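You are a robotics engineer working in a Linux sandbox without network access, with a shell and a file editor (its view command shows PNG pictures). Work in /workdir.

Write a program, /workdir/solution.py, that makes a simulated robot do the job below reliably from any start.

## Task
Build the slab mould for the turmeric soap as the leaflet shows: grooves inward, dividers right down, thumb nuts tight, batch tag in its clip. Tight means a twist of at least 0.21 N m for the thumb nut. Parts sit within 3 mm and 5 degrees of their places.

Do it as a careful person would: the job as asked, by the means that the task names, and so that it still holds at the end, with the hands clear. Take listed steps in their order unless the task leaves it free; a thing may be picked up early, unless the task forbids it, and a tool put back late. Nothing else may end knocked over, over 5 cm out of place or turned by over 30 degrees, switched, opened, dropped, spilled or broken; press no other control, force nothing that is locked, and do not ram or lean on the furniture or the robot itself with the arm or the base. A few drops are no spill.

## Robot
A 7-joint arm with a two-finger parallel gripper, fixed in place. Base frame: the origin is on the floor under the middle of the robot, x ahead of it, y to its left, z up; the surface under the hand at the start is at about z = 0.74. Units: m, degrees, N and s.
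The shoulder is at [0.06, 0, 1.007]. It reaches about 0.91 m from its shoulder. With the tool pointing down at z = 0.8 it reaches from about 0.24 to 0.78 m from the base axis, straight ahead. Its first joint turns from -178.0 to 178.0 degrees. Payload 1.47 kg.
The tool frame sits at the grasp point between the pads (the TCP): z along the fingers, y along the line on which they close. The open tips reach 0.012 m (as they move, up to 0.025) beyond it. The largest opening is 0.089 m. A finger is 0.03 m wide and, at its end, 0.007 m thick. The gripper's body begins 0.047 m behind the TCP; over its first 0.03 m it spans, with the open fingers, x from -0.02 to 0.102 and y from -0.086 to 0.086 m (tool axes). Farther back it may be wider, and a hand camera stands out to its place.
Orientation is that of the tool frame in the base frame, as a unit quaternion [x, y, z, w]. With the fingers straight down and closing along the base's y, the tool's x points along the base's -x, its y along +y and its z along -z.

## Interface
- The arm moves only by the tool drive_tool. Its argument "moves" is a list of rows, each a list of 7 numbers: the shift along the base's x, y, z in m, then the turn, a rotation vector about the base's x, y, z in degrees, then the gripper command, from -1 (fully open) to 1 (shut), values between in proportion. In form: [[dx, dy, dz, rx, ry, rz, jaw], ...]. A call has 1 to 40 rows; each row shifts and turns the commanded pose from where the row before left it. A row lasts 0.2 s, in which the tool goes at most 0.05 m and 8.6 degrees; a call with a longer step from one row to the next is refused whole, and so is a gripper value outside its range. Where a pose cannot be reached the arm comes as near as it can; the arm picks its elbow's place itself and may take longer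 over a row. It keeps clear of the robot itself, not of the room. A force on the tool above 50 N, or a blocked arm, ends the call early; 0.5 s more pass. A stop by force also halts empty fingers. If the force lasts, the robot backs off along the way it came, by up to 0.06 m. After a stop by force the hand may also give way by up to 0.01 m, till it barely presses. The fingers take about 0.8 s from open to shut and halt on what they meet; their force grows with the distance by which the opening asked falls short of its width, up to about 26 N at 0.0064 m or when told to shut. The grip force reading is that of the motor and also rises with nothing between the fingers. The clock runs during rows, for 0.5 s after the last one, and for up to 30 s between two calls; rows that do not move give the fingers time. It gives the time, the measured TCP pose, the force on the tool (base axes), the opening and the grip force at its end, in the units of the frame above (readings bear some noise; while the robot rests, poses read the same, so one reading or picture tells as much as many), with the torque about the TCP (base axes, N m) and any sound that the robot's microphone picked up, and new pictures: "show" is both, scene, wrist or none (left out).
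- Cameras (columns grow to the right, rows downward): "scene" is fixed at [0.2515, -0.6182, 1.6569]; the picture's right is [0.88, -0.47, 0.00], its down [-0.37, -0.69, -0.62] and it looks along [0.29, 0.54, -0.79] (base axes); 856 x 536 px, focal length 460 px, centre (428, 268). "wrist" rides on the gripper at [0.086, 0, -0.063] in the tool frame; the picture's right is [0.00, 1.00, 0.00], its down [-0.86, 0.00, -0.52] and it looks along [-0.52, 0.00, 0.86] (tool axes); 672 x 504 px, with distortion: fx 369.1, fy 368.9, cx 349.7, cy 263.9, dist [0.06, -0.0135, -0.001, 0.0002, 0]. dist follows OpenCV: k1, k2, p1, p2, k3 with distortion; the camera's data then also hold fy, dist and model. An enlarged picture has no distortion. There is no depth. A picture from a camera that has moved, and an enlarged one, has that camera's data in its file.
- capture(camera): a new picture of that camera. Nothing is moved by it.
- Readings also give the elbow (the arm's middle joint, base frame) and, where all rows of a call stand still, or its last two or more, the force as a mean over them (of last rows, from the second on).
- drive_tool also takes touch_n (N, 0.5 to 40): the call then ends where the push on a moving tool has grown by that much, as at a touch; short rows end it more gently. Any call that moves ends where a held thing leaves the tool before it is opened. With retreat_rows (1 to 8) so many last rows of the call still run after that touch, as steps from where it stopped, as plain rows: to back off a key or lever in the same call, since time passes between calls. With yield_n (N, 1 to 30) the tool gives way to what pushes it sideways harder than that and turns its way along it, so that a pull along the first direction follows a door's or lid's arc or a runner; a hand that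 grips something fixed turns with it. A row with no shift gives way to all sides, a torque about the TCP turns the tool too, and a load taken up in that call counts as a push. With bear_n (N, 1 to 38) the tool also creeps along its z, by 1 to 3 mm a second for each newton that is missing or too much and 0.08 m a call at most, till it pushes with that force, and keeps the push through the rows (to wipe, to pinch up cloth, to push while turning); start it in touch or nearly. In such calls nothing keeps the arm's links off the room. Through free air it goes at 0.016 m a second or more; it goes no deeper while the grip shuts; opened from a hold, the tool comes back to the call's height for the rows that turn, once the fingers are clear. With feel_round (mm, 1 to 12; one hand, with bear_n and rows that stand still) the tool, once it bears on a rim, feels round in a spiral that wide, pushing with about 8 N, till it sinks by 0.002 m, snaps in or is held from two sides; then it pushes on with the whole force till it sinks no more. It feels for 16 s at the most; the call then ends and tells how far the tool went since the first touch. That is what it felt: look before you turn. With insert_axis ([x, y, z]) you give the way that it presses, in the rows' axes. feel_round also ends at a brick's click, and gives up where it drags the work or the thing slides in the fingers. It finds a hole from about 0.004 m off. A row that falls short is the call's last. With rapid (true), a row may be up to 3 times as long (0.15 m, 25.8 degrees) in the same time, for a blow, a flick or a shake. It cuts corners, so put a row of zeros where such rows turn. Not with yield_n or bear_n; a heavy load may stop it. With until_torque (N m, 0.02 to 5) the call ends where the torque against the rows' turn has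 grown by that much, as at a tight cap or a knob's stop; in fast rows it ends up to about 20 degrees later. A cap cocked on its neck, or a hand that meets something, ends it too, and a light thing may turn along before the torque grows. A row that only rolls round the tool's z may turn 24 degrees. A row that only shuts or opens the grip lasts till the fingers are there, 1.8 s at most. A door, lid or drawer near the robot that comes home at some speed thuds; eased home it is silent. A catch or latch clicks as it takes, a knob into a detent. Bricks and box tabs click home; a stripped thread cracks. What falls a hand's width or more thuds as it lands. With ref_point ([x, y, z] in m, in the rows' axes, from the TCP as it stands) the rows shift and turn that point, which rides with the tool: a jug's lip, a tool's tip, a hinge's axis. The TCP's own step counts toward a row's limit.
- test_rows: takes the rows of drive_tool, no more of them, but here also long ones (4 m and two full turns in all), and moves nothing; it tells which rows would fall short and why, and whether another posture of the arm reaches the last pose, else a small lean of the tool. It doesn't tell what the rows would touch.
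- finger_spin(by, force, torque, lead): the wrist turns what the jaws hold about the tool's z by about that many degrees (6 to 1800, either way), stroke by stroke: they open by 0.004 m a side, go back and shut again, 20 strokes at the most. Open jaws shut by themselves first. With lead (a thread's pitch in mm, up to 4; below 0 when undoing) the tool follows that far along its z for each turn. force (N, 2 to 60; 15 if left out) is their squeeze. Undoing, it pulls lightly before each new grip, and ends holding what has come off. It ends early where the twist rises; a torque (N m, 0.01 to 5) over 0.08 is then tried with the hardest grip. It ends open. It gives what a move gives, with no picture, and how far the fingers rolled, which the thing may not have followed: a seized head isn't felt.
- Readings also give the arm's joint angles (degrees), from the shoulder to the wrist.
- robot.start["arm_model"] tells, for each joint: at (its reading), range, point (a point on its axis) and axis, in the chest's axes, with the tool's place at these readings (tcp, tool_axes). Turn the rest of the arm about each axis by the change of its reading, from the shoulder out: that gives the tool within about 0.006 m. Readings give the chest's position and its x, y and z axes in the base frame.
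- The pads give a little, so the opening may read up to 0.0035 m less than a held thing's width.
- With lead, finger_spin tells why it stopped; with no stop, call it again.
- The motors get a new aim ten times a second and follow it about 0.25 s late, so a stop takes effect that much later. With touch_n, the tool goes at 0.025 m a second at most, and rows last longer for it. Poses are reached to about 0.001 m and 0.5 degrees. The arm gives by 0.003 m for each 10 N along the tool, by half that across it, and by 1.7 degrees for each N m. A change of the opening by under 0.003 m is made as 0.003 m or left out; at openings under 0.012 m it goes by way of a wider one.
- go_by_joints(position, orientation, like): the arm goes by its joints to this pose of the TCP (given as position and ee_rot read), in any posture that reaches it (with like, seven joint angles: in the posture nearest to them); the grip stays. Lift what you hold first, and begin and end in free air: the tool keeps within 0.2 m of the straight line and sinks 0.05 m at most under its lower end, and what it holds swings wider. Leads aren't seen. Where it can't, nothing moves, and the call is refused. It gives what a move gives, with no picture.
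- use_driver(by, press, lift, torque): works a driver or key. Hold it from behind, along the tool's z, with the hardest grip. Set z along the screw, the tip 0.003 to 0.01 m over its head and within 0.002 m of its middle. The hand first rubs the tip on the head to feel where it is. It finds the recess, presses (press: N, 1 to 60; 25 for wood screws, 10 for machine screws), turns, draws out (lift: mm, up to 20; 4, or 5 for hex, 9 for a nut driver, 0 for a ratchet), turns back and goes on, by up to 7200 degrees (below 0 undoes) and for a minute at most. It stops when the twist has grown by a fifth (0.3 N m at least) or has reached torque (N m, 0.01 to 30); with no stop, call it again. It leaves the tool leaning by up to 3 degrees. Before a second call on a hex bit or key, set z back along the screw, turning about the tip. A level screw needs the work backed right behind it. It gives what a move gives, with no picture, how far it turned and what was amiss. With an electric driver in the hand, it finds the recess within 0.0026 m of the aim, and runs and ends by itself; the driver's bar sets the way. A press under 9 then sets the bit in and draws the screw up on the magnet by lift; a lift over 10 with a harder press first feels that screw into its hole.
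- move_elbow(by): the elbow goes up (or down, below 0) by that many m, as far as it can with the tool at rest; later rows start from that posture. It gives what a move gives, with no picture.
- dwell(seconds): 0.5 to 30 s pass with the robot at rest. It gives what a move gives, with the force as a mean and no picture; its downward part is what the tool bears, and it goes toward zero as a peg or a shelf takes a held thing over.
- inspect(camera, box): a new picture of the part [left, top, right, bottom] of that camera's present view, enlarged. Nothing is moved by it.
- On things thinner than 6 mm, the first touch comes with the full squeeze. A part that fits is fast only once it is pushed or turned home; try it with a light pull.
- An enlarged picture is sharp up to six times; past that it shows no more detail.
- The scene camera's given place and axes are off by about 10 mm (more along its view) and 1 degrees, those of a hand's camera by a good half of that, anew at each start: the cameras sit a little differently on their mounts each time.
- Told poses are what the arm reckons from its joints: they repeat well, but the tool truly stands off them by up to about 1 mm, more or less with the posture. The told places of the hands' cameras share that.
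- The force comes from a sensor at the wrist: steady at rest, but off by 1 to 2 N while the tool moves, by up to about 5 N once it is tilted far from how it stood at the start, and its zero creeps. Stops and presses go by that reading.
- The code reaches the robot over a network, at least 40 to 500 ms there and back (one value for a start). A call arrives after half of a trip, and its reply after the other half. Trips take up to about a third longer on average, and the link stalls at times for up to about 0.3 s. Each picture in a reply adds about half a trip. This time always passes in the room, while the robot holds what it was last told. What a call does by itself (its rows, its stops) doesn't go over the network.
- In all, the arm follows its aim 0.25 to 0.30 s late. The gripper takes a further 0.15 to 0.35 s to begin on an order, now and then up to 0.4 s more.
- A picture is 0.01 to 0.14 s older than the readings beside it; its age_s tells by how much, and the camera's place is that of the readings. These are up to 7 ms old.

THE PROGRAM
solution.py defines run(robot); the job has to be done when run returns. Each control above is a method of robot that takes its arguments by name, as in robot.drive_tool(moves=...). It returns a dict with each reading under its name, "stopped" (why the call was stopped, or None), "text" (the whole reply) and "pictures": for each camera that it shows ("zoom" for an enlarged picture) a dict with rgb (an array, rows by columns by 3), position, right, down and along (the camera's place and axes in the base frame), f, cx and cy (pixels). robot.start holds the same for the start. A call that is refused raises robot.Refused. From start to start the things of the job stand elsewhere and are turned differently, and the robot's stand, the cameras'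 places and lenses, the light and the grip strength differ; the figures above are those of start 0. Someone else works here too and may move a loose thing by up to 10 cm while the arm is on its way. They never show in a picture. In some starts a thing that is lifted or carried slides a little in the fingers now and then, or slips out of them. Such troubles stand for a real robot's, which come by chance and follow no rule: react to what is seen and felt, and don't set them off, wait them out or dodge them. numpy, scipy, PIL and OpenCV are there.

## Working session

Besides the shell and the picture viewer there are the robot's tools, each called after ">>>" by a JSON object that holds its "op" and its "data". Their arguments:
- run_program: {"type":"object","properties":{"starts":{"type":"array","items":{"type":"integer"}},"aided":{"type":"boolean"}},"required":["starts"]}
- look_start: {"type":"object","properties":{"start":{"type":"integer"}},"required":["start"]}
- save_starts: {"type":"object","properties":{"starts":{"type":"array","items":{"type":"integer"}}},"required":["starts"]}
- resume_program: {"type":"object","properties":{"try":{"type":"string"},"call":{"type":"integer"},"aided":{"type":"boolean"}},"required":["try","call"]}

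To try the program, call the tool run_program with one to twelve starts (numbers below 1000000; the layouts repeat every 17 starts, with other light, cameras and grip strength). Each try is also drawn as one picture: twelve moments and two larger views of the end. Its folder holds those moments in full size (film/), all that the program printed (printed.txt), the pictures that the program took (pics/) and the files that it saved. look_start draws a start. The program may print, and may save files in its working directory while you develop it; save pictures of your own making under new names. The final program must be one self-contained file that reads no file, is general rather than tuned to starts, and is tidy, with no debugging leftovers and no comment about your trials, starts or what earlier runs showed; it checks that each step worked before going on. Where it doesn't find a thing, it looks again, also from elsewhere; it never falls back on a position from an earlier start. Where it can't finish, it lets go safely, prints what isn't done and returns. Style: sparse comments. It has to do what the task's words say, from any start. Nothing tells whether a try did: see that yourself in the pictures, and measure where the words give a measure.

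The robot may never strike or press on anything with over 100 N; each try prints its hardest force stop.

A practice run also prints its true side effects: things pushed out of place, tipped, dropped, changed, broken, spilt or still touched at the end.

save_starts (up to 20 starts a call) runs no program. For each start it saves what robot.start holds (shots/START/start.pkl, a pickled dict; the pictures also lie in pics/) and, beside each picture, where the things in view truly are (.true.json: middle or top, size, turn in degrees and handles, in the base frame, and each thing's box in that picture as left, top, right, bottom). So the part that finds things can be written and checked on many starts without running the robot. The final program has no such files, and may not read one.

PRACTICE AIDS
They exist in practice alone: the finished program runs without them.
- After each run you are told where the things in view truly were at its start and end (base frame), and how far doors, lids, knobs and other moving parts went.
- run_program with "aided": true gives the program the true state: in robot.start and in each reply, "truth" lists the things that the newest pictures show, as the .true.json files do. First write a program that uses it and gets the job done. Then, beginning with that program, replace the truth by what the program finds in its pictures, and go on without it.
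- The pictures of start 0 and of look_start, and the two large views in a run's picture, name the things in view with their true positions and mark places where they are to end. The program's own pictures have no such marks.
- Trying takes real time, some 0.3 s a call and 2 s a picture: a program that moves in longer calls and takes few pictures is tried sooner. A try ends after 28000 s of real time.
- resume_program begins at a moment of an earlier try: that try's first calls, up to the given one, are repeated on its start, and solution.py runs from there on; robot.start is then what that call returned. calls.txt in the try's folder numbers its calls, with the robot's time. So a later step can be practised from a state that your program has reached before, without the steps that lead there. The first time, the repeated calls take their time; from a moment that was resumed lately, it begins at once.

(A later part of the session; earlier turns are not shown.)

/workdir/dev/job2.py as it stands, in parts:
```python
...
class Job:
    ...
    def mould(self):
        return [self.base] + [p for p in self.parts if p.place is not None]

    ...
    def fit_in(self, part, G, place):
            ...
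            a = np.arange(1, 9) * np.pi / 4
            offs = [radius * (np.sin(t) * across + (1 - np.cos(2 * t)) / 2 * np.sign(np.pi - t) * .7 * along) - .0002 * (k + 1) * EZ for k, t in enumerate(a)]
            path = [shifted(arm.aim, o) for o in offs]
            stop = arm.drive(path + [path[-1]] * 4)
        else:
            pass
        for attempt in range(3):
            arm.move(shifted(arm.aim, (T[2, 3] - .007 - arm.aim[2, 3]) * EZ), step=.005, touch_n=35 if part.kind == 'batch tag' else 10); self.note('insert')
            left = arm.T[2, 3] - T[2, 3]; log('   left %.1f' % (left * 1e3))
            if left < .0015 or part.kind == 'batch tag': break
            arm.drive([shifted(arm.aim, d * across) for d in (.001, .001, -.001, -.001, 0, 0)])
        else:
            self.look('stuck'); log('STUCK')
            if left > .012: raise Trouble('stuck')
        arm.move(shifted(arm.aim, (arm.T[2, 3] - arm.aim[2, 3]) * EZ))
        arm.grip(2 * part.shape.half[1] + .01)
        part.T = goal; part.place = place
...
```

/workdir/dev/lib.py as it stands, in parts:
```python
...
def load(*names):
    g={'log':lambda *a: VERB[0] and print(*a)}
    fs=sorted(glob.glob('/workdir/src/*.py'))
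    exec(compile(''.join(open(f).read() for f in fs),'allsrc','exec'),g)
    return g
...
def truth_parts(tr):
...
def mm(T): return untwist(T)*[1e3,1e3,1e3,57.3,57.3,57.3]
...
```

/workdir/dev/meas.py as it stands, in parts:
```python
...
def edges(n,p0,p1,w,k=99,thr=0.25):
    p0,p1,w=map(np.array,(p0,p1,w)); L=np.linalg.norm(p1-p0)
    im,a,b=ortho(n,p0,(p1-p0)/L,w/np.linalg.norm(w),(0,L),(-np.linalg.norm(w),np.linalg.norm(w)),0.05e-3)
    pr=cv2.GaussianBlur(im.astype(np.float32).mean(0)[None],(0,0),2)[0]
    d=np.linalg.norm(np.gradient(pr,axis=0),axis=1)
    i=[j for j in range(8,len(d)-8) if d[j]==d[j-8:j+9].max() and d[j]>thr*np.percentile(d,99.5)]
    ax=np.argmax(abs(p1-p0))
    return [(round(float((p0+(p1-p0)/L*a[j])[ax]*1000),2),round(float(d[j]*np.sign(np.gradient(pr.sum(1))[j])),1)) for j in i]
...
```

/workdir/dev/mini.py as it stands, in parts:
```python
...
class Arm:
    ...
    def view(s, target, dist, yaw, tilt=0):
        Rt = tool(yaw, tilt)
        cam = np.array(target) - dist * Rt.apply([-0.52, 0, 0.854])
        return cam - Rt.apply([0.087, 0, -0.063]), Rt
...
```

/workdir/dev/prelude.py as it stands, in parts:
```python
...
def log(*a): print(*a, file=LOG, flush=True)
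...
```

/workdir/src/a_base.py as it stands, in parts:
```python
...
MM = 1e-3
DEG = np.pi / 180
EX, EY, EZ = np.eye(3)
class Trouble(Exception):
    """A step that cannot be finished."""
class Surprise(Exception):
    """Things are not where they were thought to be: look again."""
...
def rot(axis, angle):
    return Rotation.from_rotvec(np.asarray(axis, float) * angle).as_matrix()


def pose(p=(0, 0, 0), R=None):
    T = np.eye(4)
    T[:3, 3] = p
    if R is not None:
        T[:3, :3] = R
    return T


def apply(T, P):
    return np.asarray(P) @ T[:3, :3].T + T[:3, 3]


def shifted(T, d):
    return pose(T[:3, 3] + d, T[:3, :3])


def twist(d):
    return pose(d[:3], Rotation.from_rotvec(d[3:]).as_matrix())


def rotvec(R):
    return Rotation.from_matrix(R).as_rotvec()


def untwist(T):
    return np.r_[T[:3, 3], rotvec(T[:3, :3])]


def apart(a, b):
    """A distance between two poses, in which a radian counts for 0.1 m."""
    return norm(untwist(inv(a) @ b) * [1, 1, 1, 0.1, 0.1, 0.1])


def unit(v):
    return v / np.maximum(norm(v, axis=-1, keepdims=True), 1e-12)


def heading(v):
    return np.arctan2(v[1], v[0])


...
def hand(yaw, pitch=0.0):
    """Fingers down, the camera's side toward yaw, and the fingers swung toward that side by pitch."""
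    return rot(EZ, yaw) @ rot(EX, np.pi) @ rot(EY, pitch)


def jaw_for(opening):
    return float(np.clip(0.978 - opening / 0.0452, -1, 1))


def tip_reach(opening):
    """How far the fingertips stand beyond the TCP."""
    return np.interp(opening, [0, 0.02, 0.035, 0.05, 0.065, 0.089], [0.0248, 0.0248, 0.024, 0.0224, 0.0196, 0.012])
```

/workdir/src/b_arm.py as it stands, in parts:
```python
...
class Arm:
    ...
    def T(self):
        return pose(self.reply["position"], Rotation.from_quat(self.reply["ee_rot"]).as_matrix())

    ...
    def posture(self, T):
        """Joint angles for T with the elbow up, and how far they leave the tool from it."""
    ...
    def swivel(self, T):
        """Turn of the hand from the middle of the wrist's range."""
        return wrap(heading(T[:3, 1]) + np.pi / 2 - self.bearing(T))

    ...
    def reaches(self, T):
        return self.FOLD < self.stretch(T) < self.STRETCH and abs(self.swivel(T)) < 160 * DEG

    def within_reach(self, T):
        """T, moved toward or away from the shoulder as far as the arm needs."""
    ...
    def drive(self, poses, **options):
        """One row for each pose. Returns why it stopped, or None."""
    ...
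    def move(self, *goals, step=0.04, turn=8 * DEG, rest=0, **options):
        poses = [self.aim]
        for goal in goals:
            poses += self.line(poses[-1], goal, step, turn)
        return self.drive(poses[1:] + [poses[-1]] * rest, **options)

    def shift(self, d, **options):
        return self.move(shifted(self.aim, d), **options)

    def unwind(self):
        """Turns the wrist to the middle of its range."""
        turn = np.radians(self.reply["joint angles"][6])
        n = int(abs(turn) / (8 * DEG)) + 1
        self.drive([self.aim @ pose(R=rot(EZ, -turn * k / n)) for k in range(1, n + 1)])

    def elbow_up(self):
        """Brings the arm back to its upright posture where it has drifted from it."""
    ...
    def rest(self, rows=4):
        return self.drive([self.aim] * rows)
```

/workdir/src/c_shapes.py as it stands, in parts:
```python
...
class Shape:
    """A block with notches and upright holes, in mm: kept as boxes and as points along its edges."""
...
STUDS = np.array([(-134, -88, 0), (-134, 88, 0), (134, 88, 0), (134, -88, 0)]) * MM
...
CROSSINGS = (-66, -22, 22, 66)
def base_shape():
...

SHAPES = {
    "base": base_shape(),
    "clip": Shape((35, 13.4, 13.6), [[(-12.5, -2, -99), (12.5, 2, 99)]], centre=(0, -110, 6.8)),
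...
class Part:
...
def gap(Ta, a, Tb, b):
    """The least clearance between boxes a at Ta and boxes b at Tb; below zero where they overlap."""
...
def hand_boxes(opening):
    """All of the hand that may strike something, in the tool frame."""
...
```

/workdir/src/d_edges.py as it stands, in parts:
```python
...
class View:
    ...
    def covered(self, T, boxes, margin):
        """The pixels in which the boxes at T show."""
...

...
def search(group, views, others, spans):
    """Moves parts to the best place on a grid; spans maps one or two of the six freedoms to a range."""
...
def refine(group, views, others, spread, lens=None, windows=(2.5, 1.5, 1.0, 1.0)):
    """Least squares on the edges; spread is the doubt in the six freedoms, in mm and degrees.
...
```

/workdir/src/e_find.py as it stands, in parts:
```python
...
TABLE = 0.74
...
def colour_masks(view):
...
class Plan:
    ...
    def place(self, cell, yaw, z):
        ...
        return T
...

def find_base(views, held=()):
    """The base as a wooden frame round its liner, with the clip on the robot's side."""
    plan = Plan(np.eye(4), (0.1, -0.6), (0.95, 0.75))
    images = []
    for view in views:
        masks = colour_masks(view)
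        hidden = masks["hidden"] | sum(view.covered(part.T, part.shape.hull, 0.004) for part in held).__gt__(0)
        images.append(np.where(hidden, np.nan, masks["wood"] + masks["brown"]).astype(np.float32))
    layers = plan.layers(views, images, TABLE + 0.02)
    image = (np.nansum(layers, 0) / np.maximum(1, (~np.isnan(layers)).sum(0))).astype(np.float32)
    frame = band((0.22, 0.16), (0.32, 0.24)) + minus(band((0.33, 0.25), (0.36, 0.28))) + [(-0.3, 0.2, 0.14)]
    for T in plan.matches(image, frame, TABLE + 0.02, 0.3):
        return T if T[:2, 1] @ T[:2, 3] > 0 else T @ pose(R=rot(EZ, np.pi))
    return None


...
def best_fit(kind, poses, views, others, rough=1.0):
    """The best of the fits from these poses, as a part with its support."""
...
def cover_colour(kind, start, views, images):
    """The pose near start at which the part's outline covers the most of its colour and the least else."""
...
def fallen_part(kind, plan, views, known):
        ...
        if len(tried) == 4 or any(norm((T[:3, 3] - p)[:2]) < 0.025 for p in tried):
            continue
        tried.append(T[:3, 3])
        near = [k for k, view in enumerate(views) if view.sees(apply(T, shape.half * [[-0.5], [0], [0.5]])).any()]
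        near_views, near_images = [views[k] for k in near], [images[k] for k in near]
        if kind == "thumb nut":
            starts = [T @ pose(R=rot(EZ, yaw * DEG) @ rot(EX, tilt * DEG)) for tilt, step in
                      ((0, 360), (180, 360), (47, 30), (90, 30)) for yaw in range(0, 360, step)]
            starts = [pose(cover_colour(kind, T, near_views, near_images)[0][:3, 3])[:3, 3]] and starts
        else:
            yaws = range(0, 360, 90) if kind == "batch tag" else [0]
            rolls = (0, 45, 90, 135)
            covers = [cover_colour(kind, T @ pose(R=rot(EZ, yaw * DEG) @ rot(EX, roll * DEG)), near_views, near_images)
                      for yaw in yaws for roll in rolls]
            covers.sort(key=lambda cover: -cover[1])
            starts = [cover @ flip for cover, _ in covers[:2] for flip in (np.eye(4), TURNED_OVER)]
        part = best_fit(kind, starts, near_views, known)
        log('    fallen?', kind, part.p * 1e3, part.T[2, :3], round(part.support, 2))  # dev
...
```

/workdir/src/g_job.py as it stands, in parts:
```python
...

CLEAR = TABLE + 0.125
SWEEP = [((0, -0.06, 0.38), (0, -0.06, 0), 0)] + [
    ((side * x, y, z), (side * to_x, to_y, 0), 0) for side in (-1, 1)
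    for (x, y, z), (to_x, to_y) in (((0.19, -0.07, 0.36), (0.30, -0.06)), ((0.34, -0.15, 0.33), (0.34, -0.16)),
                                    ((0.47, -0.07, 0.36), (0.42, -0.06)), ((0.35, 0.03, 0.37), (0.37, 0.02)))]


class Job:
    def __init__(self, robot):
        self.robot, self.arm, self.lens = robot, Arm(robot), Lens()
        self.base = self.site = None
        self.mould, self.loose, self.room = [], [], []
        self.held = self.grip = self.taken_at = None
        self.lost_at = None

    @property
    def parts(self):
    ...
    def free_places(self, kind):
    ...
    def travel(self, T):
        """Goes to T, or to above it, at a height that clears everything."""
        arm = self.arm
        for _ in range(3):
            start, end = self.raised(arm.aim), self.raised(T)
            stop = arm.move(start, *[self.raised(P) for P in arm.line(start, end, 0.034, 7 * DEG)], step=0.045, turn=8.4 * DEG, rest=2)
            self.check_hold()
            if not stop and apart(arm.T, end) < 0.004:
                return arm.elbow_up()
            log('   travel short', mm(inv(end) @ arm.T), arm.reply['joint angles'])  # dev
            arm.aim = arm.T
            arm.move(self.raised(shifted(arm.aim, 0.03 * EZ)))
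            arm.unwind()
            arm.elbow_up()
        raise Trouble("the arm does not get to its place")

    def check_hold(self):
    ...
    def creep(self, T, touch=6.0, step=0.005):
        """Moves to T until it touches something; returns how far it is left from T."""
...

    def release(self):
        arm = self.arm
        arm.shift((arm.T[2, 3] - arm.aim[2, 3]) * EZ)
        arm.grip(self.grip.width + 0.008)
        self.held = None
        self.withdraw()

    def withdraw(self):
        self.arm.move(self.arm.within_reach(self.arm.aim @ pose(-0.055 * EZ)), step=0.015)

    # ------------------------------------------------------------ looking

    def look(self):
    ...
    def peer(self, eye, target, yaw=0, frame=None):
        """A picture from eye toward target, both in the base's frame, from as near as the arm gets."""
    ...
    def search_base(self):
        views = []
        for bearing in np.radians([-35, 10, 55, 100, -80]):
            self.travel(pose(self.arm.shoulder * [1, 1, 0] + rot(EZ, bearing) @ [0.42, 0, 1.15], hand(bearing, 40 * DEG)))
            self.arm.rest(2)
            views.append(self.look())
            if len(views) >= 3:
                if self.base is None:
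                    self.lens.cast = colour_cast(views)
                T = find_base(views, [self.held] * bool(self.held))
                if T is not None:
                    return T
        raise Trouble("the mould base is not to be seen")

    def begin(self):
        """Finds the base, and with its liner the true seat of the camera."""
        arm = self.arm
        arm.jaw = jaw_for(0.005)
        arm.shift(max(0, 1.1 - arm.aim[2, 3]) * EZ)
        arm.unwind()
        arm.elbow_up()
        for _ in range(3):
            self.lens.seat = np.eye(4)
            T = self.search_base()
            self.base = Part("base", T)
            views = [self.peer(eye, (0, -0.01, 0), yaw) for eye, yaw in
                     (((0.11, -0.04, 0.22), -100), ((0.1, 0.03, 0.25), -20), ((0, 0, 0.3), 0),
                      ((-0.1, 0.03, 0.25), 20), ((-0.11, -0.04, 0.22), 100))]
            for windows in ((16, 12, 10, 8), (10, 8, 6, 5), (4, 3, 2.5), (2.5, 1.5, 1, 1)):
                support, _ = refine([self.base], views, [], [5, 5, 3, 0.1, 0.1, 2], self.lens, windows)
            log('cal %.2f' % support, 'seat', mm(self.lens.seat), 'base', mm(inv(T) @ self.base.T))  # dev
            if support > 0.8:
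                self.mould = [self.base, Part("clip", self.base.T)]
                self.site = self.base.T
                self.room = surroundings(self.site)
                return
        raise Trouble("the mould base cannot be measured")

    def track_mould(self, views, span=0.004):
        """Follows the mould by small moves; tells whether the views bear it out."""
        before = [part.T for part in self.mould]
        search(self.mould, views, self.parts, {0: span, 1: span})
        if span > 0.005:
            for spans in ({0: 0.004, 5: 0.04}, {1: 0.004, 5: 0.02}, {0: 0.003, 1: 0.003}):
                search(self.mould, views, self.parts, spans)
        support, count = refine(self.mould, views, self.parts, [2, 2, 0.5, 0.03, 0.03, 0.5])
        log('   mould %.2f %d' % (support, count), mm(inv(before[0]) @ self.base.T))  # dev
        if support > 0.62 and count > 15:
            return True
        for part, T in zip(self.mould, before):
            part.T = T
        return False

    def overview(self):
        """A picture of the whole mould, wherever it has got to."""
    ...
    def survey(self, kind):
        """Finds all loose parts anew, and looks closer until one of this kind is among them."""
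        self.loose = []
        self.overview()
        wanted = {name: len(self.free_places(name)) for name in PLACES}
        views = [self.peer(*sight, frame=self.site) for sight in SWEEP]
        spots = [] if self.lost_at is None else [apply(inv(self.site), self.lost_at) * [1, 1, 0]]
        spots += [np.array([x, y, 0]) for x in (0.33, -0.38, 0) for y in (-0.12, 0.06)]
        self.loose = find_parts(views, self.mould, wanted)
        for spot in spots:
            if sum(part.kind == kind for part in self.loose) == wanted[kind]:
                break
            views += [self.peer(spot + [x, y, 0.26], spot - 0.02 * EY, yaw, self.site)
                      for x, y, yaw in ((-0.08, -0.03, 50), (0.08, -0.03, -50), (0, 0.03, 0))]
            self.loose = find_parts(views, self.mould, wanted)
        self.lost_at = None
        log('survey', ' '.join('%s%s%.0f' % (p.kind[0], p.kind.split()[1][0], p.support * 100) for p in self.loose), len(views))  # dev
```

```bash
cd /workdir && cp -r src /tmp/src_before_ctx4 && python - <<'E'
import re
p='src/c_shapes.py'; s=open(p).read()
s=s.replace('''SHAPES = {
    "base": base_shape(),''','''def blocks(boxes):
    """A shape that only takes up room; boxes are pairs of corners in m."""
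    shape = Shape((1, 1, 1))
    shape.edges, shape.boxes = shape.edges[:0], np.array(boxes, float)
    shape.hull = shape.boxes
    return shape


SHAPES = {
    "frame": blocks([[(0, 0, 0), (0, 0, 0)]]),
    "base": base_shape(),''')
open(p,'w').write(s)

p='src/e_find.py'; s=open(p).read()
s=s.replace('''        masks = colour_masks(view)
        hidden = masks["hidden"] | sum(view.covered(part.T, part.shape.hull, 0.004) for part in held).__gt__(0)
        images.append(np.where(hidden, np.nan, masks["wood"] + masks["brown"]).astype(np.float32))''','''        masks = colour_masks(view)
        images.append(np.where(masks["hidden"], np.nan, masks["wood"] + masks["brown"]).astype(np.float32))''')
s=s.replace('def find_base(views, held=()):','def find_base(views):')
s=s.replace('''            starts = [pose(cover_colour(kind, T, near_views, near_images)[0][:3, 3])[:3, 3]] and starts
''','')
open(p,'w').write(s)

p='src/g_job.py'; s=open(p).read()
s=s.replace('find_base(views, [self.held] * bool(self.held))','find_base(views)')
open(p,'w').write(s)
E
cat > src/f_plan.py <<'E'


# ---------------------------------------------------------------- places and grips

HALF_TURN = pose(R=rot(EZ, np.pi))
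END_OVER_END = pose(R=rot(EY, np.pi))
ACROSS = rot(EZ, np.pi / 2)
PLACES = {
    "long wall": [pose([0, 0.0884, 0.025], rot(EZ, np.pi)), pose([0, -0.0884, 0.025])],
    "short wall": [pose([0.114, 0, 0.025], ACROSS), pose([-0.114, 0, 0.025], ACROSS.T)],
    "long divider": [pose([0, y * MM, 0.025]) for y in (27, -27)],
    "cross divider": [pose([x * MM, 0, 0.025], ACROSS) for x in CROSSINGS],
    "clamp bar": [pose([x * MM, 0, 0.056], ACROSS) for x in (-134, 134)],
    "thumb nut": [pose(p + 0.0705 * EZ) for p in STUDS],
    "batch tag": [pose([0, -0.11, 0.041])],
}
ENTRY = {"long wall": 0.073, "short wall": 0.05, "long divider": 0.05, "cross divider": 0.05,
         "clamp bar": 0.023, "thumb nut": 0.011, "batch tag": 0.0136}
RACK_BLOCKS = {"long wall": 0.095, "short wall": 0.055, "long divider": 0.09, "cross divider": 0.055, "batch tag": 0.0}
DEPTHS = {"clamp bar": (10,), "thumb nut": (13,), "batch tag": (28, 20)}
PITCHES = (0, 10, -10, 20, -20, 28, -28, 36, -36, 45, -45)
TRAY = TABLE + 0.008


class Grip:
    """A way to hold a part: the tool's pose G in the part's frame."""

    def __init__(self, G, width, cost, spare=0.014):
        self.G, self.width, self.cost = G, width, cost
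        self.opening = width + spare
        self.path = [G]


def grip_from(side, height, width, yaw, pitch, depth, offset, cost, spare=0.014):
    """Fingers down onto the face that the rotation side turns up, their lowest corner depth below it."""
    R, corner = hand(yaw * DEG, pitch * DEG), 0.015 * abs(np.sin(pitch * DEG))
    tip = np.array([offset, 0, height - depth + corner]) + R[:, 2] * [1, 1, 0] * max(0.0, depth - corner) / 2
    G = pose(R=side) @ pose(tip - R[:, 2] * tip_reach(width), R)
    return Grip(G, width, cost + 3 * abs(pitch * DEG) + 25 * abs(offset), spare)


def offsets(part, far=False):
    """Places along a part to hold it at; far from its middle it cannot be carried, only pulled."""
    if part.kind in ("thumb nut", "batch tag"):
        return [0.0]
    limit = part.shape.half[0] - 0.02 if far else 0.03 if part.kind == "long wall" else 0.045
    return sorted({s * x for x in np.arange(0, limit + 1e-6, 0.015) for s in (1, -1)})


def top_grips(part, far=False):
    """Grips from the top, by the thickness, with which a part can be put in."""
    half, nut = part.shape.half, part.kind == "thumb nut"
    ways = product(range(0, 360, 45 if nut else 180), [0] if nut else PITCHES,
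                   enumerate(DEPTHS.get(part.kind, (36, 28, 18))), offsets(part, far), (0.014, 0.007))
    return [grip_from(np.eye(3), half[2], 2 * half[1], yaw, pitch, depth * MM, offset, 0.4 * rank + (spare < 0.01), spare)
            for yaw, pitch, (rank, depth), offset, spare in ways]


def tipped(part, angle):
    """The part tipped about its lower edge toward its +y side, or away from it, in its own frame."""
    R, foot = rot(EX, -angle), part.shape.half * [0, np.sign(angle), -1]
    return pose(foot - R @ foot, R)


def leaning_grips(part):
    """Grips on a standing wall with the hand aslant: the wall tips toward it as the fingers shut."""
    grips = []
    for angle, yaw, pitch in product((8, -8, 15, -15), (0, 180), PITCHES):
        half = part.shape.half
        grip = grip_from(np.eye(3), half[2], 2 * half[1], yaw, pitch, 0.028, 0, 1.5 + abs(angle) / 8, 0.036)
        grip.path = [tipped(part, angle * DEG) @ grip.G]
        grips.append(grip)
    return grips


def flat_grips(part, far=False):
    """Grips across a plate that lies on its face."""
    half, up = part.shape.half, np.sign(part.T[2, 1])
    depth = 2 * half[1] + (0.002 if half[1] < 0.003 else -0.002)
    side, middle = rot(EX, -up * np.pi / 2), 0.0
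    if part.kind == "batch tag":
        side, middle = np.array([EZ, np.cross(up * EY, EZ), up * EY]).T, 0.022
    return [grip_from(side, half[1], 0.05, yaw, pitch, depth, offset + middle, 0)
            for yaw in (0, 180) for pitch in (PITCHES if half[1] > 0.003 else PITCHES[:3]) for offset in offsets(part, far)]


def lever_grips(part):
    """Grips by the thickness on a flat plate with air under its top edge: the lower finger tips it up first."""
    half, up = part.shape.half, np.sign(part.T[2, 1])
    corner = half * [0, -up, 1]
    grips = []
    for angle, depth, yaw, pitch in product((20, 30, 40, 46), (24, 18, 14), (0, 180), (0, 15, -15)):
        raised = tipped(part, -up * angle * DEG)
        grip = grip_from(np.eye(3), half[2], 2 * half[1], yaw, pitch, depth * MM, 0, 3 - angle / 40 - depth / 15)
        grip.opening = (grip.width + depth * MM * np.sin(angle * DEG) + 0.008) / np.cos(angle * DEG)
        under = corner - apply(raised, corner) + up * raised[:3, 1] * ((grip.opening - grip.width) / 2 - 0.003)
        grip.path = [shifted(raised @ grip.G, under), raised @ grip.G]
        grips.append(grip)
    return grips


def nut_grips(part):
    """Grips on a nut in any posture, closing level and across its axis."""
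    axis = part.T[:3, 2]
    yaws = [heading(-axis), heading(axis)] if abs(axis[2]) < 0.98 else np.radians(range(0, 360, 45))
    grips = []
    for yaw, pitch in product(yaws, PITCHES):
        R = hand(yaw, pitch * DEG)
        tip = part.p + R[:, 2] * 0.004
        tip[2] = max(tip[2], lowest(part.T, part.shape.boxes) + 0.002 + 0.015 * abs(np.sin(pitch * DEG)))
        grips.append(Grip(inv(part.T) @ pose(tip - R[:, 2] * tip_reach(0.028), R), 0.028, 2 * abs(pitch * DEG)))
    return grips


def lowest(T, boxes):
    return (apply(T, boxes.mean(1))[:, 2] - (boxes[:, 1] - boxes[:, 0]) / 2 @ np.abs(T[2, :3])).min()


def shelves(part, mould):
    """Poses on the half-built mould, in its frame, at which a flat plate has air under its top edge."""
    kind, half = part.kind, part.shape.half
    flat = rot(EX, np.sign(part.T[2, 1]) * np.pi / 2)
    if kind == "batch tag":
        return [pose([s * 0.130, y, 0.062 + half[1]], rot(EZ, yaw) @ flat) for s in (-1, 1) for y in (0, 0.02, -0.02)
                for yaw in (np.pi / 2, -np.pi / 2) if (rot(EZ, yaw) @ flat)[0, 2] * s > 0]
    lines = [(np.array([0, 0, 0.05]), EY)]
    if "wall" in kind:
        lines = []
        for wall in (other for other in mould if other.kind == "long wall"):
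            low, middle = (-0.12, 0.105) if kind == "long wall" else (-0.052, half[0])
            side = np.array([1, np.sign(wall.place[1, 3]), 1])
            slope = unit(np.array([0, 0.0794 - low, 0.05]))
            lines.append(((low * EY + slope * middle) * side, slope * side))
    poses = []
    for (middle, slope), x, way in product(lines, np.arange(-6, 7) * 0.011, (1, -1)):
        along = slope * way
        face = np.cross(EX, slope * np.sign(slope[1]))
        poses.append(pose(middle + x * EX + face * half[1], np.array([along, np.cross(face, along), face]).T @ flat))
    return poses


def surroundings(site, parts):
    """What the hand keeps clear of besides the parts: the leaflet, the bench's end and the racks' blocks."""
    room = [Part("leaflet", site @ pose([0, 0.17, -0.02], rot(EX, -20 * DEG)), blocks([[(-0.25, 0, 0), (0.25, 0.1, 0.35)]])),
            Part("bench end", site, blocks([[(-1.0, -0.3, -0.02), (-0.63, 0.5, 0.8)]]))]
    for part in parts:
        if part.kind in RACK_BLOCKS and part.T[2, 2] > 0.999 and lowest(part.T, part.shape.hull) > TABLE + 0.005:
            x, (_, y, z) = RACK_BLOCKS[part.kind], part.shape.half
            pairs = [[(s * x - 0.009, -y - 0.008, -z), (s * x + 0.009, y + 0.008, 0.016 - z)] for s in (-1, 1)]
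            room.append(Part("rack", part.T, blocks(pairs)))
    return room
E
python - <<'E'
import numpy as np
# sign check of tipped(): positive angle tips the top toward +y about the +y foot edge
from scipy.spatial.transform import Rotation as R
print(R.from_rotvec([-0.3,0,0]).apply([0,0,1]))
E
```

```text
[0.         0.29552021 0.95533649]
```

```bash
cd /workdir && python - <<'E'
p='src/f_plan.py'; s=open(p).read()
s=s.replace('''def tipped(part, angle):
    """The part tipped about its lower edge toward its +y side, or away from it, in its own frame."""
    R, foot = rot(EX, -angle), part.shape.half * [0, np.sign(angle), -1]''','''def tipped(part, angle, side):
    """The turn that tips a part's top toward its +y, about its bottom edge on the given side."""
    R, foot = rot(EX, -angle * DEG), part.shape.half * [0, side, -1]''')
s=s.replace('tipped(part, angle * DEG) @ grip.G','tipped(part, angle, np.sign(angle)) @ grip.G')
s=s.replace('tipped(part, -up * angle * DEG)','tipped(part, up * angle, -up)')
open(p,'w').write(s)

p='src/g_job.py'; s=open(p).read()
s=s.replace('''        self.mould, self.loose, self.room = [], [], []
        self.held = self.grip = self.taken_at = None
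        self.lost_at = None
''','''        self.mould, self.loose, self.room = [], [], []
        self.held = self.grip = self.taken_at = self.lost_at = None
''')
s=s.replace('''                self.room = surroundings(self.site)
''','')
s=s.replace('''        self.lost_at = None
        log('survey',''','''        self.lost_at = None
        self.room = self.room or surroundings(self.site, self.loose)
        log('survey',''')
s=s.replace('''            if not stop and apart(arm.T, end) < 0.004:
                return arm.elbow_up()
''','''            if not stop and apart(arm.T, end) < 0.004:
                return
''')
s=s.replace('''            arm.move(self.raised(shifted(arm.aim, 0.03 * EZ)))
            arm.unwind()''','''            arm.move(self.raised(shifted(arm.aim, 0.1 * EZ)))
            arm.unwind()''')
s=s.replace('''    def release(self):
        arm = self.arm
        arm.shift((arm.T[2, 3] - arm.aim[2, 3]) * EZ)
        arm.grip(self.grip.width + 0.008)
        self.held = None
        self.withdraw()

    def withdraw(self):
        self.arm.move(self.arm.within_reach(self.arm.aim @ pose(-0.055 * EZ)), step=0.015)
''','''    def release(self):
        """Takes the push off what is held, lets go and draws back."""
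        arm = self.arm
        arm.shift((arm.T[2, 3] - arm.aim[2, 3]) * EZ)
        self.held = None
        arm.grip(self.grip.width + 0.008)
        self.withdraw()

    def withdraw(self):
        self.arm.move(self.arm.within_reach(self.arm.aim @ pose(-0.055 * EZ)), step=0.015)
''')
s=s.replace('''        search(self.mould, views, self.parts, {0: span, 1: span})
        if span > 0.005:
            for spans in ({0: 0.004, 5: 0.04}, {1: 0.004, 5: 0.02}, {0: 0.003, 1: 0.003}):
                search(self.mould, views, self.parts, spans)
        support, count = refine(self.mould, views, self.parts, [2, 2, 0.5, 0.03, 0.03, 0.5])''','''        others = self.parts + [self.held] * bool(self.held)
        search(self.mould, views, others, {0: span, 1: span})
        if span > 0.005:
            for spans in ({0: 0.004, 5: 0.04}, {1: 0.004, 5: 0.02}, {0: 0.003, 1: 0.003}):
                search(self.mould, views, others, spans)
        support, count = refine(self.mould, views, others, [2, 2, 0.5, 0.03, 0.03, 0.5])''')
open(p,'w').write(s)
E
cat > src/h_build.py <<'E'

    def study(self, p, height=0.22):
        """Three close pictures of a spot."""
        spot = apply(inv(self.site), p)
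        return [self.peer(spot + [x, y, height], spot - 0.02 * EY, yaw, self.site) for x, y, yaw in CLOSE]

    def locate(self, part):
        """Checks from above that a part is still where it was, and corrects its place."""
        view, before = self.look(), part.T
        group = [Part("frame", pose(part.p, rot(EZ, heading(part.T[:3, 0])))), part]
        if part.shape.half[0] > 0.05:
            search(group, [view], self.parts, {1: 0.006, 5: 0.03})
        search(group, [view], self.parts, {0: 0.006, 1: 0.002 if part.shape.half[0] > 0.05 else 0.006})
        support, count = refine(group, [view], self.parts, [3, 3, 0.3, 0.05, 0.05, 2])
        log('   locate %.2f %d' % (support, count), mm(inv(before) @ part.T))  # dev
        if support < 0.65 * part.support:
            raise Surprise(f"the {part.kind} has moved")

    def fit_held(self, view, doubt, slides=(), play=0.001):
        """Measures how the held part sits in the fingers; it may have slid down by about one of the slides."""
        tool, part = self.arm.T, self.held
        along = unit(np.cross(tool[:3, 1], EZ))
        pads = pose(apply(tool, 0.012 * EZ), np.array([along, tool[:3, 1], np.cross(along, tool[:3, 1])]).T)
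        x, z, pitch = doubt
        yaw = 10 if part.kind == "thumb nut" else 0.3
        trial = Part(part.kind, part.T)
        group = [Part("frame", pads), trial]
        if x > 1:
            search(group, [view], self.parts, {0: 2 * x * MM, 2: 2 * z * MM})
        fits = [(refine(group, [view], self.parts, [x, 0.4, z, 0.1, pitch, yaw])[0] + 0.08, trial)]
        for slide in slides:
            trial = Part(part.kind, shifted(part.T, -slide * pads[:3, 2]))
            group = [Part("frame", pads), trial]
            search(group, [view], self.parts, {2: 0.005, 4: 25 * play})
            search(group, [view], self.parts, {0: play, 2: 0.002})
            fits.append((refine(group, [view], self.parts, [play / MM, 0.4, 3, 0.1, 1.5, yaw])[0], trial))
        support, trial = max(fits, key=lambda fit: fit[0])
        log('   in hand', np.array([fit[0] for fit in fits]) * 100, mm(inv(pads) @ trial.T @ inv(part.T) @ pads))  # dev
        part.T, self.grip.G = trial.T, inv(trial.T) @ tool
        return support

    # ------------------------------------------------------------ planning

    def is_clear(self, T, opening):
        boxes = hand_boxes(opening)
        return lowest(T, boxes) > TABLE - 0.003 and all(
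            gap(T, boxes, other.T, other.shape.hull) > 0.0015 for other in self.parts + self.room
            if norm(other.p - T[:3, 3]) < 0.4 or other in self.room)

    def can_work(self, poses, opening, lift):
        """Whether the hand can come to these poses along its fingers, and rise by lift."""
        arm, back = self.arm, poses[0] @ pose(-0.035 * EZ)
        if poses[0][2, 2] > -0.3 or not all(arm.reaches(T) for T in (*poses, shifted(poses[-1], lift * EZ))):
            return False
        if not (self.is_clear(poses[0], opening) and self.is_clear(back, opening)):
            return False
        return abs(poses[0][2, 1]) < 0.1 or arm.posture(poses[0])[1] < 0.002

    def choose(self, part, grips, goals, lift, pull=False):
        """The easiest grip with which the part can be taken and brought to one of the goals, and that goal's number."""
        arm, able = self.arm, {}
        options = []
        for grip in grips:
            start = part.T @ grip.path[0]
            if all(arm.reaches(T) for T in (start, shifted(start, 0.03 * EZ))):
                options += [(grip.cost + cost + max(abs(arm.swivel(start)), abs(arm.swivel(T @ grip.G))), k, grip)
                            for k, (cost, T) in enumerate(goals)]
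        for _, k, grip in sorted(options, key=lambda option: option[0]):
            if grip not in able:
                able[grip] = self.can_work([part.T @ G for G in grip.path], grip.opening, 0.03 * (not pull))
            if able[grip]:
                before, part.T = part.T, goals[k][1]
                fits = self.can_work([part.T @ grip.G], grip.width + 0.008, lift)
                part.T = before
                if fits:
                    log('   plan cost %.2f goal %d' % (grip.cost, k), 'G', mm(grip.G)[:3], 'z', grip.G[:3, 2] * 100)  # dev
                    return grip, k
        return None

    def plan(self, part):
        """A grip and a place for a part that can be put in as it stands or lies."""
        kind, flat = part.kind, abs(part.T[2, 1]) > 0.85 and part.kind not in ("clamp bar", "thumb nut")
        turns = [np.eye(4)] if "wall" in kind else [np.eye(4), HALF_TURN]
        if kind == "thumb nut":
            if part.T[2, 2] < 0.99:
                return None
            turns = [pose(R=rot(EZ, k * np.pi / 4)) for k in range(8)]
        places = [(0.6 * rank * (kind == "long wall"), place @ turn)
                  for rank, place in enumerate(self.free_places(kind)) for turn in turns]
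        goals = [(cost, self.base.T @ place) for cost, place in places]
        for _ in range(1 + (flat and "wall" in kind)):
            grips = lever_grips(part) if flat else top_grips(part) + (leaning_grips(part) if "wall" in kind else [])
            choice = self.choose(part, grips, goals, ENTRY[kind] + 0.03)
            if choice:
                return choice[0], places[choice[1]][1]
            if flat and "wall" in kind:
                part.T = part.T @ END_OVER_END
        return None

    # ------------------------------------------------------------ taking and setting down

    def pick(self, part, grip, lift=0.03):
        arm = self.arm
        arm.jaw = jaw_for(grip.opening)
        self.travel(part.T @ grip.path[0] @ pose(-0.02 * EZ))
        self.locate(part)
        path = [part.T @ G for G in grip.path]
        near = arm.within_reach(path[0] @ pose(-0.04 * EZ))
        arm.move(self.raised(near))
        short = self.creep(near, step=0.02) or self.creep(path[0], step=0.01)
        if not short and lowest(path[0], hand_boxes(grip.width)) < lowest(part.T, part.shape.hull) + 0.001 and len(path) == 1:
            short = self.creep(shifted(path[0], -0.003 * EZ), touch=3, step=0.002) * 1e-3
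        if short > 0.008:
            self.withdraw()
            raise Surprise("the fingers met something")
        if short:
            arm.move(shifted(arm.T, (tip_reach(grip.width) - tip_reach(grip.opening) + 0.0004) * EZ))
        for T in path[1:]:
            self.creep(T, touch=10, step=0.003)
        arm.grip(0)
        log('   gripped %.1f short %.1f' % (arm.opening * 1e3, short * 1e3))  # dev
        if abs(arm.opening - grip.width + 0.001) > min(0.004, 0.6 * grip.width):
            arm.grip(grip.opening)
            self.withdraw()
            raise Surprise(f"the fingers missed the {part.kind}")
        astray = untwist(inv(arm.T) @ path[-1])
        grip.G = grip.G @ inv(twist(astray * [1, 0, 1, 0, 1, 0]))
        self.loose.remove(part)
        self.held, self.grip, self.taken_at = part, grip, part.T
        moved = apart(grip.path[-1], grip.G) > 0.008
        self.fit_held(self.look(), (2, 3, 1.5) if moved else (2, 0.4, 0.3))
        if lift and self.creep(shifted(arm.aim, lift * EZ), touch=12, step=0.01):
            self.release()
            raise Surprise(f"the {part.kind} is caught")

    def set_down(self, goal):
        """Lowers the held part onto whatever is under the goal, and lets go."""
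        part, arm = self.held, self.arm
        self.travel(shifted(goal @ self.grip.G, 0.03 * EZ))
        self.creep(arm.within_reach(shifted(goal @ self.grip.G, 0.025 * EZ)), step=0.02)
        self.creep(shifted(goal @ self.grip.G, -0.012 * EZ), touch=4, step=0.003)
        self.leave(shifted(goal, min(0, (arm.T @ inv(self.grip.G))[2, 3] - goal[2, 3]) * EZ))

    def leave(self, T):
        """Lets go of the held part, which is at about T, and measures it there."""
        part = self.held
        self.release()
        part = best_fit(part.kind, [T], self.study(T[:3, 3]), self.parts)
        log('   left at %.2f' % part.support, mm(inv(T) @ part.T))  # dev
        if part.support < 0.62:
            self.lost_at = T[:3, 3]
            raise Surprise(f"the {part.kind} is not where it was put")
        self.loose.append(part)

    def transfer(self, part, grips, goals):
        choice = self.choose(part, grips, goals, 0.03)
        if choice:
            self.pick(part, choice[0])
            self.set_down(goals[choice[1]][1])
        return bool(choice)

    def is_vacant(self, part, T):
        return all(gap(T, part.shape.hull, other.T, other.shape.hull) > 0.003
                   for other in self.parts[1:] + self.room if other is not part)

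    def shelve(self, part):
        """Lays a plate that lies flat where a finger gets under its edge."""
        before, goals = part.T, []
        for shelf in shelves(part, self.mould):
            T = self.base.T @ shelf
            if self.is_vacant(part, shifted(T, 0.012 * EZ)) and gap(T, part.shape.hull, self.base.T, self.base.shape.hull[1:]) > 0.008:
                part.T = T
                for grip in sorted(lever_grips(part), key=lambda grip: grip.cost):
                    if self.can_work([T @ G for G in grip.path], grip.opening + 0.004, 0.03):
                        goals.append((grip.cost + 3 * norm(shelf[:2, 3]), T))
                        break
        part.T = before
        log('   shelves', len(goals))  # dev
        return self.transfer(part, flat_grips(part), goals)

    def pull(self, part):
        """Draws a long part along its length toward the robot."""
        way = np.sign(part.T[:3, 0] @ (self.arm.shoulder - part.p) * 1.0)
        grips = flat_grips(part, True) if abs(part.T[2, 1]) > 0.85 else top_grips(part, True)
        for length in (0.12, 0.08, 0.05):
            step = unit(part.T[:3, 0] * [1, 1, 0]) * way * length
            goal = shifted(part.T, step)
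            if self.is_vacant(part, goal):
                choice = self.choose(part, grips, [(0, goal)], 0, pull=True)
                if choice:
                    self.pick(part, choice[0], lift=0)
                    self.creep(shifted(self.arm.aim, step + 0.002 * EZ), touch=8, step=0.005)
                    self.leave(shifted(self.arm.T @ inv(self.grip.G), -0.002 * EZ))
                    return True
        return False

    def rearrange(self, part):
        """Brings a part that cannot be put in as it is into a better posture or nearer; tells whether it could."""
        kind = part.kind
        if kind == "thumb nut":
            spots = [rack.p * [1, 1, 0] + (TRAY + 0.0085) * EZ for rack in self.room if rack.kind == "rack" and rack.shape.hull[1, 0, 0] > 0]
            spots = [p for p in spots if all(norm(p - other.p) > 0.06 for other in self.loose if other is not part)]
            tilt = rotvec_to_upright(part.T)
            turn = Rotation.from_rotvec(tilt * min(1, 90 * DEG / max(norm(tilt), 1e-6))).as_matrix() @ part.T[:3, :3]
            goals = [(2 * abs(norm(p[:2]) - 0.5), pose(p + 0.0055 * EZ * (norm(tilt) > 100 * DEG), rot(EZ, yaw * DEG) @ turn))
                     for p in spots for yaw in range(0, 360, 45)]
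            return self.transfer(part, nut_grips(part), goals)
        if abs(part.T[2, 1]) > 0.7 and kind != "clamp bar":
            return self.shelve(part) or self.pull(part)
        middle = self.base.T @ pose(part.shape.half[2] * EZ)
        goals = [(0, middle), (0, middle @ HALF_TURN)] if "wall" in kind and self.is_vacant(part, middle) else []
        return self.transfer(part, top_grips(part) + leaning_grips(part), goals) or self.pull(part)

    # ------------------------------------------------------------ putting in

    def target(self, kind, place):
        """Where a part belongs, given where the grooves that take it truly stand."""
        goal = self.base.T @ place
        if kind not in ("short wall", "long divider", "cross divider"):
            return goal
        walls = [wall for wall in self.mould if "wall" in wall.kind and abs(wall.place[:3, 0] @ place[:3, 0]) < 0.5]
        ends = []
        for end in apply(place, SHAPES[kind].half * [[-1, 0, 0], [1, 0, 0]]):
            wall = min(walls, key=lambda wall: norm(wall.place[:3, 3] - end))
            ends.append(apply(inv(goal) @ wall.T @ inv(wall.place), end))
        return goal @ pose((ends[0] + ends[1]) / 2 * [1, 1, 0], rot(EZ, heading(ends[1] - ends[0])))

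    def hover(self, place, play):
        """Brings the held part over its place and measures both; returns the pose at which it belongs."""
        arm, kind = self.arm, self.held.kind
        for _ in range(3):
            over = shifted(self.base.T @ place @ self.grip.G, (ENTRY[kind] + 0.03) * EZ)
            self.travel(over)
            self.creep(over, step=0.02)
            arm.rest()
            self.check_hold()
            view, before = self.look(), self.grip.G
            self.fit_held(view, (0.7, 0.4, 0.3), SLIDES, play)
            if not (self.track_mould([view]) or self.track_mould([view], 0.012)):
                log('   MOULD NOT SEEN')  # dev
            if apart(before, self.grip.G) < 0.01:
                break
        return self.target(kind, place)

    def enter(self, goal):
        """Feels the held part into the first millimetres of its guides."""
        arm, entry, free = self.arm, ENTRY[self.held.kind], self.arm.load
        arm.move(shifted(goal @ self.grip.G, (entry + 0.03) * EZ), step=0.005, turn=2 * DEG)

        def is_free():
            force, torque = arm.load - free
            log('   load %.1f %.2f z %.1f' % (force, torque, ((arm.T @ inv(self.grip.G))[2, 3] - goal[2, 3] - entry) * 1e3))  # dev
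            self.check_hold()
            return force < 1.0 and abs(torque) < 0.08

        if arm.shift(-0.023 * EZ, step=0.005, rest=4, touch_n=8) or not is_free():
            return False
        stop = arm.shift(-0.011 * EZ, step=0.002, rest=4, touch_n=12)
        for radius in (0.0012, 0.0018, 0.0024):
            if is_free() and not stop:
                return True
            turn = np.arange(1, 9) * np.pi / 4
            eight = np.c_[0.7 * np.sin(turn) * np.abs(np.sin(turn)), np.sin(turn) * 0 + np.sin(2 * turn), -turn / turn[-1] * 0.0016 / radius]
            path = [shifted(arm.aim, goal[:3, :3] @ step * radius) for step in eight]
            stop = arm.drive(path + path[-1:] * 4)
        return is_free() and not stop

    def height_left(self, goal, look=False):
        """How far the higher end of the held part is above its seat."""
        if look:
            view = self.look()
            self.fit_held(view, (0.7, 0.4, 0.3), SLIDES, 0.002)
        ends = self.held.shape.half * [[-1, 0, 0], [1, 0, 0]] * look
        left = (apply(self.arm.T @ inv(self.grip.G), ends) - apply(goal, ends))[:, 2].max()
        log('   left %.1f' % (left * 1e3))  # dev
        return left

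    def sink(self, goal):
        """Pushes the held part down to its seat, shaking it where it sticks."""
        arm, push = self.arm, 20 if self.held.kind == "batch tag" else 10
        for attempt in range(4):
            self.creep(shifted(arm.aim, ((goal @ self.grip.G)[2, 3] - 0.012 - arm.aim[2, 3]) * EZ), touch=push)
            if self.height_left(goal) < 0.0015 or attempt and self.height_left(goal, look=True) < 0.002:
                return True
            shakes = np.array([(0, 1), (0, -1), (0, 0), (1, 0), (-1, 0), (0, 0)]) * 0.0006 * (attempt + 2)
            arm.drive([shifted(arm.aim, goal[:3, :2] @ shake) for shake in np.repeat(shakes, 2, axis=0)])
        return False

    def onto_stud(self, goal):
        """Lowers the held nut until it rests on the start of the thread."""
        arm = self.arm
        arm.move(shifted(goal @ self.grip.G, 0.04 * EZ), step=0.005, turn=2 * DEG)
        self.creep(shifted(goal @ self.grip.G, 0.001 * EZ), step=0.003)
        if self.height_left(goal) > THREAD:
            arm.drive([arm.aim] * 3, bear_n=8, feel_round=3)
            log('   felt', arm.reply['text'][arm.reply['text'].rfind(']]') + 2:])  # dev
            arm.aim = arm.T
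            self.check_hold()
        return self.height_left(goal) < THREAD or self.height_left(goal, look=True) < THREAD

    def spin(self, by):
        """Turns the nut between the fingers; tells whether its twist rose to the torque asked for."""
        arm = self.arm
        arm.reply = self.robot.finger_spin(by=by, lead=1.0, torque=TORQUE)
        arm.aim, arm.jaw = arm.T, jaw_for(0.038)
        log('   spin', arm.reply['text'][arm.reply['text'].rfind(']]') + 2:].replace('\n', '; '), 'z %.1f' % (arm.T[2, 3] * 1e3))  # dev
        return "rose to the torque" in (arm.reply["stopped"] or "")

    def tighten(self, goal):
        """Runs the nut down its stud until it is twice in a row found tight."""
        arm, tight = self.arm, 0
        seat = goal[2, 3] + 0.0085 - 0.012 + tip_reach(0.028)
        for _ in range(8):
            tight = tight + 1 if self.spin(90 if tight else 1800) else 0
            if tight == 2 or arm.reply["stopped"] and "nothing" in arm.reply["stopped"]:
                break
            self.creep(pose([*goal[:2, 3], seat], hand(heading(arm.aim[:3, 0]))), step=0.002)
        arm.grip(0.042)
        arm.shift(0.06 * EZ, step=0.015)
        arm.unwind()
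        return tight == 2

    def put_in(self, place):
        part, arm = self.held, self.arm
        for attempt in range(5):
            goal = self.hover(place, 0.001 + 0.002 * min(attempt, 2))
            if not self.can_work([goal @ self.grip.G], self.grip.width + 0.004, ENTRY[part.kind]):
                log('   CANNOT WORK')  # dev
            if part.kind == "thumb nut" and self.onto_stud(goal):
                arm.shift((arm.T[2, 3] - arm.aim[2, 3] - 0.001) * EZ)
                self.held = None
                if not self.tighten(goal):
                    raise Surprise("the nut did not come tight")
                return goal
            if part.kind != "thumb nut" and self.enter(goal) and self.sink(goal):
                self.release()
                return goal
            log('   BACK OUT')  # dev
            rise = (goal @ self.grip.G)[2, 3] + ENTRY[part.kind] + 0.03 - arm.aim[2, 3]
            if self.creep(shifted(arm.aim, max(rise, 0.02) * EZ), touch=20):
                self.release()
                raise Surprise(f"the {part.kind} is stuck")
        raise Trouble(f"the {part.kind} does not go in")

    def confirm(self, part):
        """Checks in a picture that a part just put in is in its place, and where all others now stand."""
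        self.mould.append(part)
        view = self.overview()
        for other in self.mould[2:]:
            other.support, count = refine([other], [view], self.parts, [1, 1, 0, 0, 0, 10 if "nut" in other.kind else 0.4])
        probe = Part(part.kind, part.T)
        q = refine([probe], [view], self.mould[:-1], [1, 1, 3, 1, 1, 0.5])  # dev
        log('   confirm %.2f %d' % (part.support, count), mm(inv(self.base.T @ part.place) @ part.T), '%.2f' % q[0], mm(inv(part.T) @ probe.T))  # dev

    def add(self, kind):
        """Puts in one part of this kind, or gets one ready for it."""
        parts = sorted((part for part in self.loose if part.kind == kind), key=lambda part: norm(part.p - self.base.p))
        if not parts:
            raise Surprise(f"no {kind} is in sight")
        for part in parts:
            log('#', kind, apply(inv(self.site), part.p) * 1e3, part.T[2, :3] * 100, '%.0fs' % self.arm.reply['time_s'])  # dev
            plan = self.plan(part)
            if plan:
                self.pick(part, plan[0])
                part.T, part.place = self.put_in(plan[1]), plan[1]
                return self.confirm(part)
        if not any(self.rearrange(part) for part in parts):
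            raise Trouble(f"there is no way to take the {kind}")

    def build(self):
        self.begin()
        self.survey("long wall")
        for kind in PLACES:
            for _ in range(len(PLACES[kind]) + 10):
                if not self.free_places(kind):
                    break
                try:
                    self.add(kind)
                except Surprise as surprise:
                    log('SURPRISE', surprise)  # dev
                    self.survey(kind)
            else:
                raise Trouble(f"a {kind} could not be put in")
E
python - <<'E'
p='/workdir/src/g_job.py'; s=open(p).read()
s=s.replace('''CLEAR = TABLE + 0.125
''','''CLEAR = TABLE + 0.125
TORQUE = 0.32
THREAD = 0.008
SLIDES = (0.002, 0.01, 0.018, 0.026)
CLOSE = ((-0.08, -0.03, 50), (0.08, -0.03, -50), (0, 0.03, 0))
''')
s=s.replace('''        spots = [] if self.lost_at is None else [apply(inv(self.site), self.lost_at) * [1, 1, 0]]
        spots += [np.array([x, y, 0]) for x in (0.33, -0.38, 0) for y in (-0.12, 0.06)]
''','''        spots = [] if self.lost_at is None else [np.r_[self.lost_at[:2], self.site[2, 3]]]
        spots += [apply(self.site, [x, y, 0]) for x in (0.33, -0.38, 0) for y in (-0.12, 0.06)]
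''')
s=s.replace('''            views += [self.peer(spot + [x, y, 0.26], spot - 0.02 * EY, yaw, self.site)
                      for x, y, yaw in ((-0.08, -0.03, 50), (0.08, -0.03, -50), (0, 0.03, 0))]
''','''            views += self.study(spot, 0.26)
''')
open(p,'w').write(s)
p='/workdir/src/f_plan.py'; s=open(p).read()
s=s.replace('''def lowest(T, boxes):''','''def rotvec_to_upright(T):
    axis = np.cross(T[:3, 2], EZ)
    return (unit(axis) if norm(axis) > 0.02 else T[:3, 0]) * np.arccos(np.clip(T[2, 2], -1, 1))


def lowest(T, boxes):''')
open(p,'w').write(s)
p='/workdir/src/h_build.py'; s=open(p).read()
s=s.replace("np.c_[0.7 * np.sin(turn) * np.abs(np.sin(turn)), np.sin(turn) * 0 + np.sin(2 * turn), -turn / turn[-1] * 0.0016 / radius]","np.c_[0.7 * np.sin(turn) * np.abs(np.sin(turn)), np.sin(2 * turn), -turn / turn[-1] * 0.0016 / radius]")
open(p,'w').write(s)
E
cat > dev/run_all.py <<'E'
def run(robot):
    job = Job(robot)
    try:
        job.build(); job.overview(); log('DONE %.0fs' % job.arm.reply['time_s'])
    except Exception:
        log(traceback.format_exc())
    pickle.dump(SHOTS, open('shots.pkl', 'wb'))
E
cat > dev/t15.py <<'E'
from lib import *
import time
L=pickle.load(open('dev/layouts.pkl','rb'))
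class R: start=pickle.load(open('shots/0/start.pkl','rb'))
def mkjob(k):
    job=Job(R); ps=truth_parts(L[k]); b=[p for p in ps if p.kind=='base'][0]
    if b.T[:2,1]@b.T[:2,3]<0: b.T=b.T@HALF_TURN
    job.base=b; job.site=b.T; job.mould=[b,Part('clip',b.T)]; job.loose=[p for p in ps if p is not b]
    for p in job.loose:
        if p.tilt>80: p.T=p.T@pose(R=rot(EX,np.pi/2))
    job.room=surroundings(job.site,job.loose)
    return job
if __name__=='__main__':
  for k in map(int,sys.argv[1:]) if len(sys.argv)>1 else L:
    job=mkjob(k); out='%2d'%k; t0=time.time()
    for kind in PLACES:
        for p in sorted([p for p in job.loose if p.kind==kind],key=lambda p:norm(p.p-job.base.p)):
            pl=job.plan(p); nm=kind[0]+kind.split()[1][0]
            if pl:
                g,place=pl; z=g.G[:3,2]; lean=np.degrees(norm(rotvec((inv(g.G)@g.path[0])[:3,:3])))
                out+=' %s%.0f'%(nm,np.degrees(np.arcsin(z[0])))+('L%.0f'%lean if lean>1 else '')+('c%.1f'%(g.cost-3*abs(np.arcsin(z[0]))) if g.cost-3*abs(np.arcsin(z[0]))>.01 else '')
            else: out+=' %s:NONE'%nm; place=job.free_places(kind)[0]
            job.loose.remove(p); p.T=job.base.T@place; p.place=place; job.mould.append(p)
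    print(out,'%.0fs'%(time.time()-t0))
E
python dev/t15.py
```

```text
Traceback (most recent call last):
  File "/workdir/dev/t15.py", line 18, in <module>
    pl=job.plan(p); nm=kind[0]+kind.split()[1][0]
  File "allsrc", line 1303, in plan
  File "allsrc", line 1286, in choose
NameError: name 'mm' is not defined. Did you mean: 'MM'?
```

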